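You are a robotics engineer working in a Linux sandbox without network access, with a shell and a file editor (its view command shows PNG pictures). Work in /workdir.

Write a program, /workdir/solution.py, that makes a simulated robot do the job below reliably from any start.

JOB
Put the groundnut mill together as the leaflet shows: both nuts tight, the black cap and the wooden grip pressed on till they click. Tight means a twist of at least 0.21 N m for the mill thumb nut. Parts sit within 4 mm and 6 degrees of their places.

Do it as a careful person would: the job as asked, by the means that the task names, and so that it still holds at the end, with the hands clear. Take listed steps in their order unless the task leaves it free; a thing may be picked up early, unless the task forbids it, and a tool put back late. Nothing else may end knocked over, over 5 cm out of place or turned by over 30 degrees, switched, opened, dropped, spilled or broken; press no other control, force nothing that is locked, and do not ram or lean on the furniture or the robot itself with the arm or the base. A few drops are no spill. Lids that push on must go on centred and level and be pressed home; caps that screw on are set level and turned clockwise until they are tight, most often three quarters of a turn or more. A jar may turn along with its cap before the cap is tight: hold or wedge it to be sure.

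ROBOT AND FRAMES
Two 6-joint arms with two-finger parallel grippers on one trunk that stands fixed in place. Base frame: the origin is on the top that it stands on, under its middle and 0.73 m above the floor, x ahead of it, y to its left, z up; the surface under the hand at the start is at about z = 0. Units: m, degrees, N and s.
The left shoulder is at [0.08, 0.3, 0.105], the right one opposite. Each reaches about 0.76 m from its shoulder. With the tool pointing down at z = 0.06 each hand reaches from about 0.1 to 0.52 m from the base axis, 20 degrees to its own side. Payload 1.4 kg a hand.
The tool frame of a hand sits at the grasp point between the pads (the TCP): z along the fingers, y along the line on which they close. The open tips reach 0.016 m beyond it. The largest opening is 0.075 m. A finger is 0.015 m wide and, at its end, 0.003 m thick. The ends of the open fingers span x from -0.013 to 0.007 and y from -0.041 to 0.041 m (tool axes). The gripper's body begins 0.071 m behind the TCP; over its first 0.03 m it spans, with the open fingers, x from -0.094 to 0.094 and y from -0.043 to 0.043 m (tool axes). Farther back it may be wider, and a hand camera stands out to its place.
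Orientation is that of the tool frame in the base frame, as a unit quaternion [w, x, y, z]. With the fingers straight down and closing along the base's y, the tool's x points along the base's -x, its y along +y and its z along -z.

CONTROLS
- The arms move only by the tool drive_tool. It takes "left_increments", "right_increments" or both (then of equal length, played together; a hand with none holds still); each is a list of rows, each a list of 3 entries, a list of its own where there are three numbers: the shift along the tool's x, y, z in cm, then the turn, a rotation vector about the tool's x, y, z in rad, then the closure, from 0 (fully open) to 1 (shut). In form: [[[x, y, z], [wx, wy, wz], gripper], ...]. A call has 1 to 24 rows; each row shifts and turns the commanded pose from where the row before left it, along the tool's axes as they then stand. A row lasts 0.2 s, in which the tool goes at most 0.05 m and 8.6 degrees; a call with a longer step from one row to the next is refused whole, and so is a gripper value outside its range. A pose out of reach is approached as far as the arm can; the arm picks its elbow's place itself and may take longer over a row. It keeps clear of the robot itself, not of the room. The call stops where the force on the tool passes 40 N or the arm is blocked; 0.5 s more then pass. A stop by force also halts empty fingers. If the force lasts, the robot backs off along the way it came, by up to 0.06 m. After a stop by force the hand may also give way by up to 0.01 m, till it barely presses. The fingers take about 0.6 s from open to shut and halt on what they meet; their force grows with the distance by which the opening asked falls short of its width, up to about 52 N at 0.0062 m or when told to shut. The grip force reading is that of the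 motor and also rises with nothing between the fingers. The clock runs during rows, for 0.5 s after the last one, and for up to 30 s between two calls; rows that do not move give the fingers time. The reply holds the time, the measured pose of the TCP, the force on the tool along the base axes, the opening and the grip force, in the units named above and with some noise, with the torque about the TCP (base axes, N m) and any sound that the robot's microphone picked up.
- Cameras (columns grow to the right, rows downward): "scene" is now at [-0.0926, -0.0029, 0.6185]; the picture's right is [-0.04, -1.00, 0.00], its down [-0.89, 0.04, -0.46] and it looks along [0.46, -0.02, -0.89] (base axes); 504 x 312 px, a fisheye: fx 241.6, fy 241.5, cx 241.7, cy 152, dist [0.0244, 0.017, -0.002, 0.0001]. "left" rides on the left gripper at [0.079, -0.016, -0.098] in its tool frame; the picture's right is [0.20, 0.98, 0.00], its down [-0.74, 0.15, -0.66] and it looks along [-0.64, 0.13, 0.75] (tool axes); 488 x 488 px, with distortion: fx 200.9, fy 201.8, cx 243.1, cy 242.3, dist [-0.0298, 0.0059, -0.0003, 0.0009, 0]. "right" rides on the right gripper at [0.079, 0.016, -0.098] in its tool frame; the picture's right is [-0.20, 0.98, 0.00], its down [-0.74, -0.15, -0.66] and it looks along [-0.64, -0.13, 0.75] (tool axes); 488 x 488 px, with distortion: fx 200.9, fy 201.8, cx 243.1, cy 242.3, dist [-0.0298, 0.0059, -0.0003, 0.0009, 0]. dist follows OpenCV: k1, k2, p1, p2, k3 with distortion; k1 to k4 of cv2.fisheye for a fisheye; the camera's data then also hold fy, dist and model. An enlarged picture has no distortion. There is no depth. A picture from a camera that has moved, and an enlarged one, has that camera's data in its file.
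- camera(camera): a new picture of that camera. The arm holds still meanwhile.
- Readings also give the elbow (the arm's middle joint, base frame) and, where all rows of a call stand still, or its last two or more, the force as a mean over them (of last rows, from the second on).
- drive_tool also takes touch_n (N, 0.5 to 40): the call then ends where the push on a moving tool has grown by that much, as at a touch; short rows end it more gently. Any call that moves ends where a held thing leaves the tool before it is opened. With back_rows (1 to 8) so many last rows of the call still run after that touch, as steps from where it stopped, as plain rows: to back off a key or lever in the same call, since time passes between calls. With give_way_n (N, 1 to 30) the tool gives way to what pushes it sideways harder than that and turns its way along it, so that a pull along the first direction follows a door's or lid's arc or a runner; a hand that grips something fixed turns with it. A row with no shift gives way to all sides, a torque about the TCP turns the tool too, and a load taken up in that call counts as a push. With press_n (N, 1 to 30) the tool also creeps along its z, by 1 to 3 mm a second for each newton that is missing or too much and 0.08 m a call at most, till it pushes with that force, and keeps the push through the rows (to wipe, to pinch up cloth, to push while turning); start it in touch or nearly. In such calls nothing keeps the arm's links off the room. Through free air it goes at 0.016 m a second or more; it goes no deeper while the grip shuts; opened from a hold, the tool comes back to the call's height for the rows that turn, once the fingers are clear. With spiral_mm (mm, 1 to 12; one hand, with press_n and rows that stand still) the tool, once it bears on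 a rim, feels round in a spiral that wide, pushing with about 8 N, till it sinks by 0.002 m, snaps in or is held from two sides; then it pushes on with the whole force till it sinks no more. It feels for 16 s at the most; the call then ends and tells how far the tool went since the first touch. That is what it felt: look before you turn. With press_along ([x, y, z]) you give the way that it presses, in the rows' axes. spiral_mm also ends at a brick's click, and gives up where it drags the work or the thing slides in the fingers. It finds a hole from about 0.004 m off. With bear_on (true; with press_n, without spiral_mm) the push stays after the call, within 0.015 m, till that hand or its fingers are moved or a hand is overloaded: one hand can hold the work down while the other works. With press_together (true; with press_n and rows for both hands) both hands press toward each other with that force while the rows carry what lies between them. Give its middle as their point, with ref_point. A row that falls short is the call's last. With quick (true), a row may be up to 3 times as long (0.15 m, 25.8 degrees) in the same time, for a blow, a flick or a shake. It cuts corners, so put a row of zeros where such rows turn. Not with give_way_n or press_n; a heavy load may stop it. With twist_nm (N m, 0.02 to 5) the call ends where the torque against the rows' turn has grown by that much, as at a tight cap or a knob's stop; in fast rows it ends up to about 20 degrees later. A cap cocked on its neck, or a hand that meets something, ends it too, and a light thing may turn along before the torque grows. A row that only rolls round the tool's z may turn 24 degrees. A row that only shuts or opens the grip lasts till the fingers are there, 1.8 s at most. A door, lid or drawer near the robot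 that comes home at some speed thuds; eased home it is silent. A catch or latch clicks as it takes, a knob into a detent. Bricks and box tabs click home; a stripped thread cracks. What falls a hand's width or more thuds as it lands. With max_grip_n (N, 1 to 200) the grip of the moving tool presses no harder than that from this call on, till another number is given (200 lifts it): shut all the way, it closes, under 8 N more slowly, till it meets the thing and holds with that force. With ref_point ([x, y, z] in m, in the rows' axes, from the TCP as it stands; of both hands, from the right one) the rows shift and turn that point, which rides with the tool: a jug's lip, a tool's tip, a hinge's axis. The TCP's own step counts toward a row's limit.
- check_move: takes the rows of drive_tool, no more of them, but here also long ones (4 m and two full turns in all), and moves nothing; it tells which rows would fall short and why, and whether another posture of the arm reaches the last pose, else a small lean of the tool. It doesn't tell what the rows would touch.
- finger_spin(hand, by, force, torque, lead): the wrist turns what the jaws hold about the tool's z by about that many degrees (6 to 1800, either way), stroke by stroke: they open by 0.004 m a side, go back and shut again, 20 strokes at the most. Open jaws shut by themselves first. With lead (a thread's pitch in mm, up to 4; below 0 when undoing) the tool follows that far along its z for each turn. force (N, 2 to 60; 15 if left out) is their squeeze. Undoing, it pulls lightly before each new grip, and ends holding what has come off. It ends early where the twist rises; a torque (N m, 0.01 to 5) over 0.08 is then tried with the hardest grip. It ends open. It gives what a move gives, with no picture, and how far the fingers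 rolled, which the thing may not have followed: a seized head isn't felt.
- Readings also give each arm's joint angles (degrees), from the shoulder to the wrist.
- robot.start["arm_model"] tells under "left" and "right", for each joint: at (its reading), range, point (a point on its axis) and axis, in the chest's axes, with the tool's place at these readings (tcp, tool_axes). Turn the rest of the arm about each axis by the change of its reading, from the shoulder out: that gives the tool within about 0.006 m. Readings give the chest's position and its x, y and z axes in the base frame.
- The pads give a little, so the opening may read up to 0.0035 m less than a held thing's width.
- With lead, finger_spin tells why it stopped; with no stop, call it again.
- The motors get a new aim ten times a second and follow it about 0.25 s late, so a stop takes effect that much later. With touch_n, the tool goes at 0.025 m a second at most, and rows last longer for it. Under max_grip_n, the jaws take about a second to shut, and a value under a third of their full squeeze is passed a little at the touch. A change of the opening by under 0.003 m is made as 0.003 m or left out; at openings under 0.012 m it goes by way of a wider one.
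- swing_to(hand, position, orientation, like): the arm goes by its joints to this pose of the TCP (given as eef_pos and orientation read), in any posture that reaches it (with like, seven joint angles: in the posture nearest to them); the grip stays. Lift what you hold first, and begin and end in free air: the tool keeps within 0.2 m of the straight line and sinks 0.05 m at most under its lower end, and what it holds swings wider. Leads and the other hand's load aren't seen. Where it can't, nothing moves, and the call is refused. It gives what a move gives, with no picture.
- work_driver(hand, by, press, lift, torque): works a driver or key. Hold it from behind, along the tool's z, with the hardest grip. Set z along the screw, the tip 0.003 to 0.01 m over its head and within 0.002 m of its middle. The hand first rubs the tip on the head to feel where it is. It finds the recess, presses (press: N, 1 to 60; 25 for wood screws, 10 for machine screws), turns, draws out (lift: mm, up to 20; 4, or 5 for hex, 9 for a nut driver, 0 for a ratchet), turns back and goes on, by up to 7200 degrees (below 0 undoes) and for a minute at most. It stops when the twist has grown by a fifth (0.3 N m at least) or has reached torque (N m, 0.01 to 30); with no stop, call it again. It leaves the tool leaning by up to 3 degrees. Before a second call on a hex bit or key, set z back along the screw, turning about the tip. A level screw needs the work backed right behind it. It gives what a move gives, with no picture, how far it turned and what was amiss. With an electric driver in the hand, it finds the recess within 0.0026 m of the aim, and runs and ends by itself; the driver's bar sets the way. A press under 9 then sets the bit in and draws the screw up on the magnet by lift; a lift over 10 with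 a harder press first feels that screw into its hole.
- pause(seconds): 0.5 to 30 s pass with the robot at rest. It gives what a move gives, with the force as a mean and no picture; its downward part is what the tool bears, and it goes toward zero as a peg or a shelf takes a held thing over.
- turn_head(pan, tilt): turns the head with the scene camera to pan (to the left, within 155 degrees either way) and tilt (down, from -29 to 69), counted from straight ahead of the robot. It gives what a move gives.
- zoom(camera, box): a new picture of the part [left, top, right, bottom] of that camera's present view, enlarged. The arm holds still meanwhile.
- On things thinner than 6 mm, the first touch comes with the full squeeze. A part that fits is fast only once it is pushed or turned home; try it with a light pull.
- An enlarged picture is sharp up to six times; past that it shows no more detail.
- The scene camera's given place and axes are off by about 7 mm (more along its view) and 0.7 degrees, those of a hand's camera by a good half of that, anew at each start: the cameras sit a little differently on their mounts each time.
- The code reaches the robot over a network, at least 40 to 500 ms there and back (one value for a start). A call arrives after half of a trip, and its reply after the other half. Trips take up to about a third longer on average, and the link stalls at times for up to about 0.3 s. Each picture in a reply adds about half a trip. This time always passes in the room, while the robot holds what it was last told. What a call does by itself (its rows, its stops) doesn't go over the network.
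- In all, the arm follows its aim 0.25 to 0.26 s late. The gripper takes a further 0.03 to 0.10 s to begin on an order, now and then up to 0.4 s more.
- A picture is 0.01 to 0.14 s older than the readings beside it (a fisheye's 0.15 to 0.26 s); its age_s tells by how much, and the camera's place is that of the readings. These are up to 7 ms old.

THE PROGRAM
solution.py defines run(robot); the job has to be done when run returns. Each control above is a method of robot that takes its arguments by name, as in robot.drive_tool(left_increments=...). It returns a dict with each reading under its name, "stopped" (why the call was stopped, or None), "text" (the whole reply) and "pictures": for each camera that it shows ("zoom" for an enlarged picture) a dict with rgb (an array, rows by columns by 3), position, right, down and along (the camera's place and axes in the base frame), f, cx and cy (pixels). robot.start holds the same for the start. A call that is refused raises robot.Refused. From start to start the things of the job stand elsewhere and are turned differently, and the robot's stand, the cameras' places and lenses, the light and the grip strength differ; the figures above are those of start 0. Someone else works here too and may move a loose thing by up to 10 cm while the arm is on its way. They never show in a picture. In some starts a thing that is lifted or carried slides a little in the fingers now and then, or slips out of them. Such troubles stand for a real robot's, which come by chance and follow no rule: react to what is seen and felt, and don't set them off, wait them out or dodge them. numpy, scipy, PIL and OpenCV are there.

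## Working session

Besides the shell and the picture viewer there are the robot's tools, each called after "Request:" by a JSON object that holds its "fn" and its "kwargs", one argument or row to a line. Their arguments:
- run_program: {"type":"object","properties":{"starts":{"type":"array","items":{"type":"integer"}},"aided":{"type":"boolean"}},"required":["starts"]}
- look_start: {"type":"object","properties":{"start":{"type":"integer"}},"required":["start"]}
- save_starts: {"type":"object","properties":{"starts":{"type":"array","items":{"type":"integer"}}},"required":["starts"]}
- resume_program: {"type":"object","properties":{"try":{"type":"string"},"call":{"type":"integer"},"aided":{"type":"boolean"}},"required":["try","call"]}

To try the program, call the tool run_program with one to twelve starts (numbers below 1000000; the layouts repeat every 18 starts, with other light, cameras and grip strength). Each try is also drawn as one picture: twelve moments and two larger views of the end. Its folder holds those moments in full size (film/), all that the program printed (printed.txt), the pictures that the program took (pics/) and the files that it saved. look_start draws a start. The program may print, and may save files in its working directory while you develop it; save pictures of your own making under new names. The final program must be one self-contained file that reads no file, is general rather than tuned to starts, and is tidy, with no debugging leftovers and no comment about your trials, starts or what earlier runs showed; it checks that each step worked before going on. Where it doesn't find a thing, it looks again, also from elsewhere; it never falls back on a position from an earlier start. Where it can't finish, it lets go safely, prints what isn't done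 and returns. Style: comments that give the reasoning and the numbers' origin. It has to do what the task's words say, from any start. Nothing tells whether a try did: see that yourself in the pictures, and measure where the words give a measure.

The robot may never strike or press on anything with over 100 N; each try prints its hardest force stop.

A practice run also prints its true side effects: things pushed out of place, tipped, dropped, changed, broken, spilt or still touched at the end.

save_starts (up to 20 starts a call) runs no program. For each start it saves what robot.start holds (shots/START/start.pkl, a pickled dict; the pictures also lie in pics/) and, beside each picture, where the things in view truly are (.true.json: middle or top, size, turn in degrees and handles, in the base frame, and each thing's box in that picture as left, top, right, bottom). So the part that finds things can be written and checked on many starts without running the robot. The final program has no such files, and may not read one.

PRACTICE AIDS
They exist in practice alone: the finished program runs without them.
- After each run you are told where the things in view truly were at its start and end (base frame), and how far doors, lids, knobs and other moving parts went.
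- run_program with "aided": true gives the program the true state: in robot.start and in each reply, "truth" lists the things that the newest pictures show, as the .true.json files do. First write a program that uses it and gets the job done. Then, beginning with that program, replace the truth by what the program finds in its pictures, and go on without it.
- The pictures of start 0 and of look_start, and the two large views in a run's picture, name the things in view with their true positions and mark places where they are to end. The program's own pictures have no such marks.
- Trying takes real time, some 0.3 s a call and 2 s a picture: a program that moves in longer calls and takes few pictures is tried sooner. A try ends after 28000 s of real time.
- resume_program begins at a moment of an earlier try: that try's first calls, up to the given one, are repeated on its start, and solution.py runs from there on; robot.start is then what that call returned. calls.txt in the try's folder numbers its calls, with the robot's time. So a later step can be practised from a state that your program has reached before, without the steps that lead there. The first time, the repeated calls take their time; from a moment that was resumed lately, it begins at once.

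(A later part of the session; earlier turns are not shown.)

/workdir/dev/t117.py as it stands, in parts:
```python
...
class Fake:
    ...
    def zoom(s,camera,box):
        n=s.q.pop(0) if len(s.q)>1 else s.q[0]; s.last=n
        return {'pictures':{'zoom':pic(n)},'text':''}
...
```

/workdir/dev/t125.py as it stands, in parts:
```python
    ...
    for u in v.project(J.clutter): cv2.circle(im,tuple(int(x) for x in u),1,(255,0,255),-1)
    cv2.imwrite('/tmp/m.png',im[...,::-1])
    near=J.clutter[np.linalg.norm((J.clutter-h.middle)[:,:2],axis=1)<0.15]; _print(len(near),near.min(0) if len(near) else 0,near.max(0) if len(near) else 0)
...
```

Request:
{"fn": "run_program", "kwargs": {
  "starts": [162,163,164,165]
}}

```text
start 162: the program ran to its end; ended at 1842 s after 807 calls; force stops 0; side effects: none; picture: runs/060_start162/film.png
truly, at the start (base frame, m): paste bowl middle [0.405, 0.283, 0.017], turned -98.0 degrees; mill spindle middle [0.418, -0.19, 0.1], turned -92.0 degrees; lower burr middle [0.153, -0.037, 0.008], turned 146.0 degrees; upper burr middle [0.243, -0.178, 0.011], turned -37.0 degrees; feed worm middle [0.384, -0.265, 0.017], turned 147.0 degrees; mill hopper middle [0.219, 0.271, 0.026], turned -176.0 degrees; bridge bar middle [0.127, 0.089, 0.007], turned 143.0 degrees; spacer collar middle [0.243, -0.285, 0.015], turned 36.0 degrees; mill crank middle [0.477, 0.083, 0.021], turned 99.0 degrees; mill thumb nut middle [0.346, -0.145, 0.01], turned -18.0 degrees; mill thumb nut middle [0.45, -0.318, 0.01], turned 32.0 degrees; spindle cap middle [0.256, -0.098, 0.01], turned -14.0 degrees; crank grip middle [0.603, -0.266, 0.014], turned -25.0 degrees; little burner cap middle [0.425, -0.385, 0.008], turned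 -90.0 degrees; spindle holder middle [0.418, -0.19, 0.023], turned -92.0 degrees; burner crown middle [0.425, -0.48, 0.011], turned -90.0 degrees
truly, at the end (base frame, m): paste bowl middle [0.356, 0.021, 0.047], turned -128.0 degrees; mill spindle middle [0.355, 0.02, 0.124], turned 30.0 degrees; lower burr middle [0.356, 0.02, 0.07], turned 170.0 degrees; upper burr middle [0.355, 0.02, 0.088], turned -5.0 degrees; feed worm middle [0.355, 0.02, 0.115], turned 129.0 degrees; mill hopper middle [0.355, 0.02, 0.12], turned 89.0 degrees; bridge bar middle [0.355, 0.02, 0.153], turned 89.0 degrees; spacer collar middle [0.355, 0.02, 0.175], turned 114.0 degrees; mill crank middle [0.355, -0.027, 0.209], turned -90.0 degrees; mill thumb nut middle [0.355, 0.092, 0.169], turned -37.0 degrees; mill thumb nut middle [0.355, -0.052, 0.169], turned 51.0 degrees; spindle cap middle [0.355, 0.018, 0.216], turned 97.0 degrees; crank grip middle [0.354, -0.075, 0.229], turned 167.0 degrees
The mill is together.

start 163: the program ran to its end; ended at 1507 s after 777 calls; force stops 0; side effects: none; picture: runs/060_start163/film.png
truly, at the start (base frame, m): paste bowl middle [0.408, 0.245, 0.017], turned -64.0 degrees; mill spindle middle [0.461, -0.197, 0.1], turned -90.0 degrees; lower burr middle [0.186, -0.157, 0.008], turned 150.0 degrees; upper burr middle [0.107, 0.11, 0.011], turned -171.0 degrees; feed worm middle [0.462, -0.311, 0.017], turned 120.0 degrees; mill hopper middle [0.218, 0.294, 0.026], turned -130.0 degrees; bridge bar middle [0.198, 0.054, 0.007], turned -107.0 degrees; spacer collar middle [0.628, -0.239, 0.015], turned -133.0 degrees; mill crank middle [0.479, -0.002, 0.021], turned -90.0 degrees; mill thumb nut middle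 [0.314, -0.135, 0.01], turned 94.0 degrees; mill thumb nut middle [0.465, -0.116, 0.01], turned 116.0 degrees; spindle cap middle [0.231, -0.29, 0.01], turned 120.0 degrees; crank grip middle [0.359, -0.193, 0.014], turned 180.0 degrees; little burner cap middle [0.425, -0.385, 0.008], turned -90.0 degrees; spindle holder middle [0.461, -0.197, 0.023], turned -90.0 degrees; burner crown middle [0.425, -0.48, 0.011], turned -90.0 degrees
truly, at the end (base frame, m): paste bowl middle [0.356, 0.02, 0.047], turned -75.0 degrees; mill spindle middle [0.355, 0.02, 0.124], turned -90.0 degrees; lower burr middle [0.355, 0.021, 0.07], turned 179.0 degrees; upper burr middle [0.355, 0.021, 0.088], turned 147.0 degrees; feed worm middle [0.355, 0.02, 0.115], turned 171.0 degrees; mill hopper middle [0.355, 0.02, 0.12], turned 90.0 degrees; bridge bar middle [0.355, 0.021, 0.153], turned -90.0 degrees; spacer collar middle [0.355, 0.02, 0.175], turned -111.0 degrees; mill crank middle [0.356, -0.026, 0.209], turned -90.0 degrees; mill thumb nut middle [0.355, -0.052, 0.169], turned 90.0 degrees; mill thumb nut middle [0.355, 0.092, 0.169], turned 116.0 degrees; spindle cap middle [0.355, 0.02, 0.216], turned 126.0 degrees; crank grip middle [0.356, -0.074, 0.23], turned -176.0 degrees
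The mill is together.

start 164: the program ran to its end; ended at 1525 s after 742 calls; force stops 0; side effects: none; picture: runs/060_start164/film.png
truly, at the start (base frame, m): paste bowl middle [0.54, 0.321, 0.017], turned -179.0 degrees; mill spindle middle [0.471, -0.21, 0.1], turned -88.0 degrees; lower burr middle [0.226, -0.094, 0.008], turned 85.0 degrees; upper burr middle [0.132, 0.038, 0.011], turned 76.0 degrees; feed worm middle [0.406, 0.242, 0.017], turned -34.0 degrees; mill hopper middle [0.228, 0.261, 0.026], turned -3.0 degrees; bridge bar middle [0.246, 0.108, 0.007], turned -56.0 degrees; spacer collar middle [0.492, -0.099, 0.015], turned 168.0 degrees; mill crank middle [0.519, 0.035, 0.021], turned -82.0 degrees; mill thumb nut middle [0.484, 0.223, 0.01], turned -9.0 degrees; mill thumb nut middle [0.301, -0.038, 0.01], turned 126.0 degrees; spindle cap middle [0.302, -0.127, 0.01], turned -158.0 degrees; crank grip middle [0.091, -0.136, 0.013], turned 83.0 degrees; little burner cap middle [0.475, -0.335, 0.008], turned -90.0 degrees; spindle holder middle [0.471, -0.21, 0.023], turned -88.0 degrees; square pan support middle [0.32, -0.385, 0.023], turned -90.0 degrees
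truly, at the end (base frame, m): paste bowl middle [0.404, 0.07, 0.047], turned 162.0 degrees; mill spindle middle [0.405, 0.07, 0.124], turned -89.0 degrees; lower burr middle [0.404, 0.071, 0.07], turned 106.0 degrees; upper burr middle [0.405, 0.07, 0.088], turned 137.0 degrees; feed worm middle [0.405, 0.07, 0.115], turned -32.0 degrees; mill hopper middle [0.405, 0.07, 0.12], turned -90.0 degrees; bridge bar middle [0.405, 0.071, 0.153], turned -90.0 degrees; spacer collar middle [0.405, 0.07, 0.175], turned -177.0 degrees; mill crank middle [0.406, 0.023, 0.209], turned -89.0 degrees; mill thumb nut middle [0.405, 0.142, 0.169], turned -43.0 degrees; mill thumb nut middle [0.405, -0.002, 0.169], turned 100.0 degrees; spindle cap middle [0.405, 0.069, 0.216], turned -176.0 degrees; crank grip middle [0.407, -0.024, 0.23], turned 169.0 degrees
The mill is together.

start 165: the program ran to its end; ended at 1512 s after 796 calls; force stops 0; side effects: none; picture: runs/060_start165/film.png
truly, at the start (base frame, m): paste bowl middle [0.472, 0.343, 0.017], turned -78.0 degrees; mill spindle middle [0.49, -0.079, 0.1], turned -95.0 degrees; lower burr middle [0.313, -0.049, 0.008], turned -95.0 degrees; upper burr middle [0.185, -0.014, 0.011], turned -85.0 degrees; feed worm middle [0.282, 0.119, 0.017], turned 10.0 degrees; mill hopper middle [0.295, 0.369, 0.026], turned -179.0 degrees; bridge bar middle [0.223, 0.22, 0.007], turned 137.0 degrees; spacer collar middle [0.409, -0.097, 0.015], turned 131.0 degrees; mill crank middle [0.517, 0.055, 0.021], turned 73.0 degrees; mill thumb nut middle [0.57, -0.194, 0.01], turned -109.0 degrees; mill thumb nut middle [0.367, -0.185, 0.01], turned 74.0 degrees; spindle cap middle [0.417, -0.195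, 0.01], turned -77.0 degrees; crank grip middle [0.492, -0.198, 0.014], turned -99.0 degrees; little burner cap middle [0.475, -0.285, 0.008], turned -90.0 degrees; square pan support middle [0.32, -0.335, 0.023], turned -90.0 degrees; burner crown middle [0.475, -0.38, 0.011], turned -90.0 degrees
truly, at the end (base frame, m): paste bowl middle [0.406, 0.121, 0.047], turned -99.0 degrees; mill spindle middle [0.406, 0.119, 0.124], turned 31.0 degrees; lower burr middle [0.405, 0.12, 0.07], turned -66.0 degrees; upper burr middle [0.405, 0.12, 0.088], turned -47.0 degrees; feed worm middle [0.405, 0.12, 0.115], turned 29.0 degrees; mill hopper middle [0.405, 0.12, 0.12], turned 90.0 degrees; bridge bar middle [0.406, 0.12, 0.153], turned 90.0 degrees; spacer collar middle [0.406, 0.119, 0.175], turned 164.0 degrees; mill crank middle [0.406, 0.073, 0.209], turned -89.0 degrees; mill thumb nut middle [0.405, 0.192, 0.169], turned -48.0 degrees; mill thumb nut middle [0.405, 0.048, 0.169], turned 86.0 degrees; spindle cap middle [0.406, 0.118, 0.216], turned 0.0 degrees; crank grip middle [0.407, 0.025, 0.229], turned -169.0 degrees
The mill is together.
```

```bash
cd /workdir; cmp solution.py dev/bak/final_059.py && echo same; cmp solution.py runs/060_start165/solution.py && echo same_as_run; cat > /tmp/ends.py <<'EOF'
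import cv2, numpy as np, glob
ims=[]
for d in sorted(glob.glob('/workdir/runs/059_*')+glob.glob('/workdir/runs/060_*')):
    f=sorted(glob.glob(d+'/pics/*zoom.png'), key=lambda p:int(p.split('/')[-1].split('_')[0]))
    # the last hand picture of the handle
    im=cv2.imread(f[-2]); im=cv2.resize(im,(320,int(320*im.shape[0]/im.shape[1])))
    c=np.zeros((320,320,3),np.uint8); h=min(320,im.shape[0]); c[:h]=im[:h]
    cv2.putText(c,d[-3:],(5,25),0,0.8,(0,255,255),2); ims.append(c)
cv2.imwrite('/tmp/m.png',np.vstack([np.hstack(ims[:5]),np.hstack(ims[5:])]))
EOF
python /tmp/ends.py; ls runs/060_start165/film
```

```text
same
same_as_run
00_0s.png
01_61s.png
02_122s.png
03_178s.png
04_247s.png
05_343s.png
06_537s.png
07_752s.png
08_934s.png
09_1093s.png
10_1350s.png
11_1512s.png
```

View /tmp/m.png

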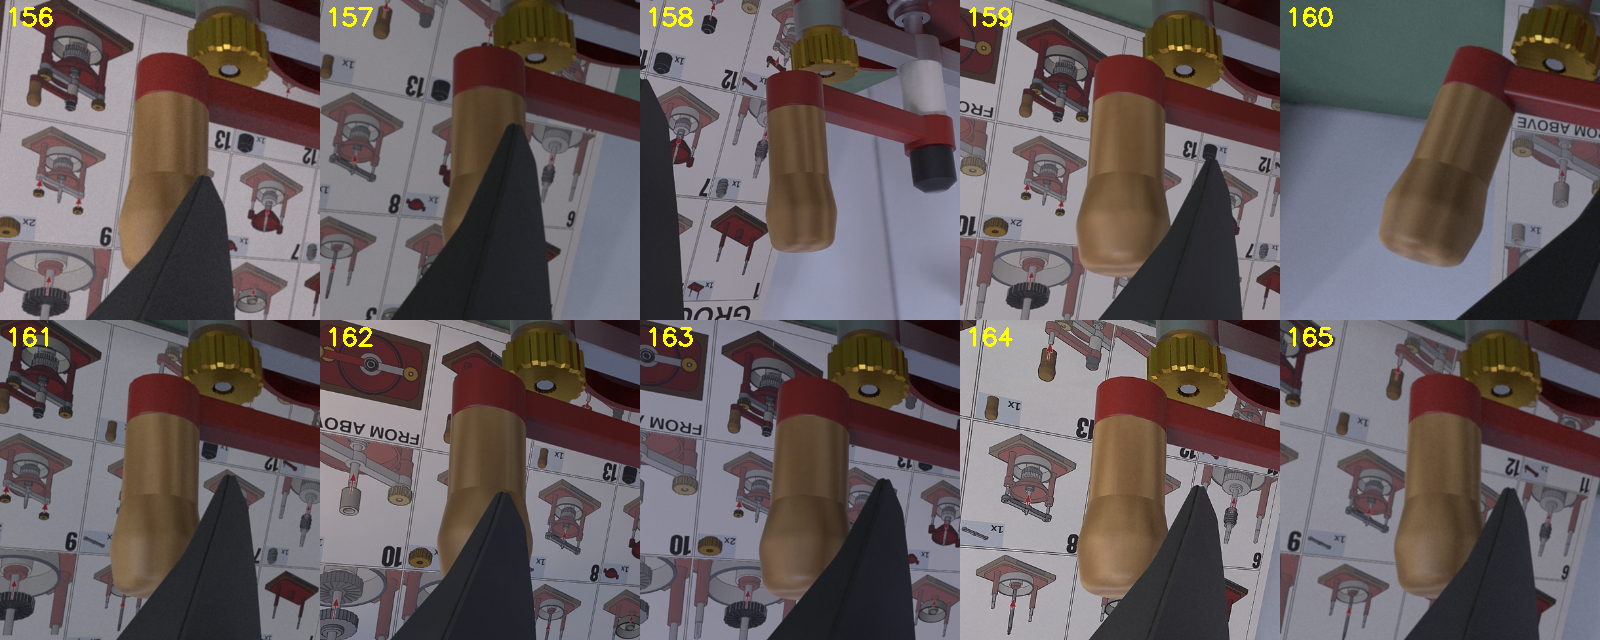

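```bash
cd /workdir/runs/059_start160; awk '{printf "%s", substr($4,1,1); if ($1%50==0) print " " $1 " " $2}' calls.txt | head -14; ls film; cat > /tmp/ends2.py <<'EOF'
import cv2, numpy as np, glob
d='/workdir/runs/059_start160'
f=sorted(glob.glob(d+'/pics/*zoom.png'), key=lambda p:int(p.split('/')[-1].split('_')[0]))
f=[p for p in f if 80<=int(p.split('/')[-1].split('_')[0])<=250][::2][:48]
ims=[]
for p in f:
    im=cv2.resize(cv2.imread(p),(200,170)); cv2.putText(im,p.split('/')[-1][:3],(3,18),0,0.6,(0,255,255),2); ims.append(im)
while len(ims)%8: ims.append(np.zeros_like(ims[0]))
cv2.imwrite('/tmp/m.png',np.vstack([np.hstack(ims[i:i+8]) for i in range(0,len(ims),8)]))
EOF
python /tmp/ends2.py
```

```text
ddzddztczzzzzzdzddzddzddddzdzdddzddzddddzdddzdzdzd 50 111.7
ddzdzdzdzdddzdzzddzzdzzdzzddddzdddzzdzdzddddddzddz 100 176.2
ddzzzzzzdddzzdddzdzdddddzddzddddzzdzzdzdddzdzzdzdz 150 256.0
dddddzdzddddzzddddzzdzzdzdddzddddddzdzdzddddddzdzd 200 337.3
dddddddddzdzdzdddzdzddzzdzzddddzzdzzdzdddzddzdzdzd 250 423.5
dddzddzdddddzdzdzdddzddzdzdddzdzdzddddzddzddzdzzdd 300 510.6
ddddzddzdddzzddddzzdzzzdzddddzdzdzddddzddzzddzdzdd 350 581.9
ddddzdzdddzzddzzdzzdzdddzdzdzddddzddzddddddddddddd 400 681.9
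dddddddddddddddddddddddddddddddddddddddddddddddddd 450 875.7
dzddddzzddzdzddddddzdzddddddddzdddzdzddddddzddzddd 500 958.3
dzzddddzzdzzdzzdzzdzzddzzddddzzdzzdzdddzdzdzddddzd 550 1004.9
ddzddddddddddddddddddddddddddddddddddddddddddddddd 600 1203.7
ddddddddddddddddddddddddddddddzdzdzdzddddzdzddzzdz 650 1312.6
zdzzdzdddzzddzzddzdzddddddzdzddzzddzzdzzdzddddzdzd 700 1377.8
00_0s.png
01_71s.png
02_130s.png
03_185s.png
04_302s.png
05_475s.png
06_733s.png
07_954s.png
08_1178s.png
09_1378s.png
10_1698s.png
11_2014s.png
```

View /tmp/m.png

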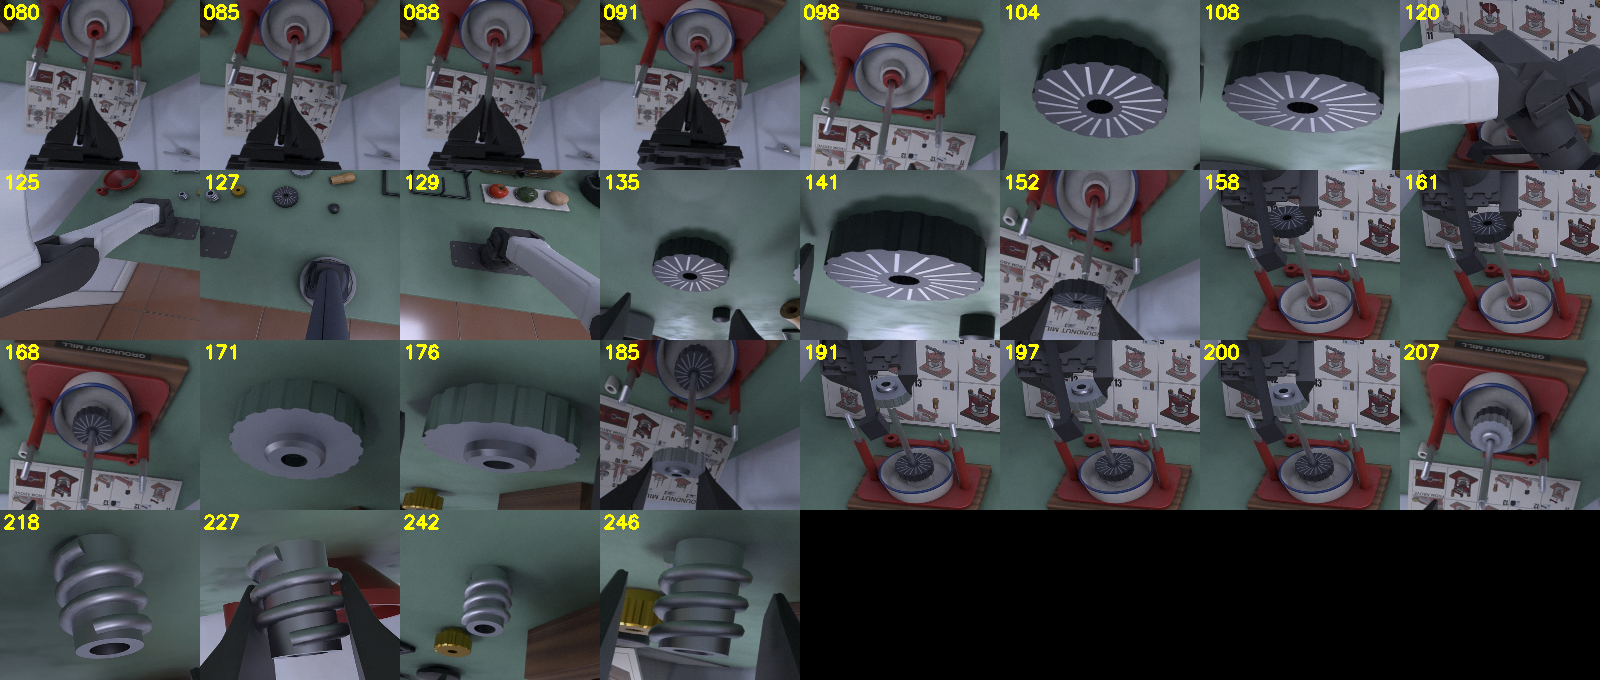

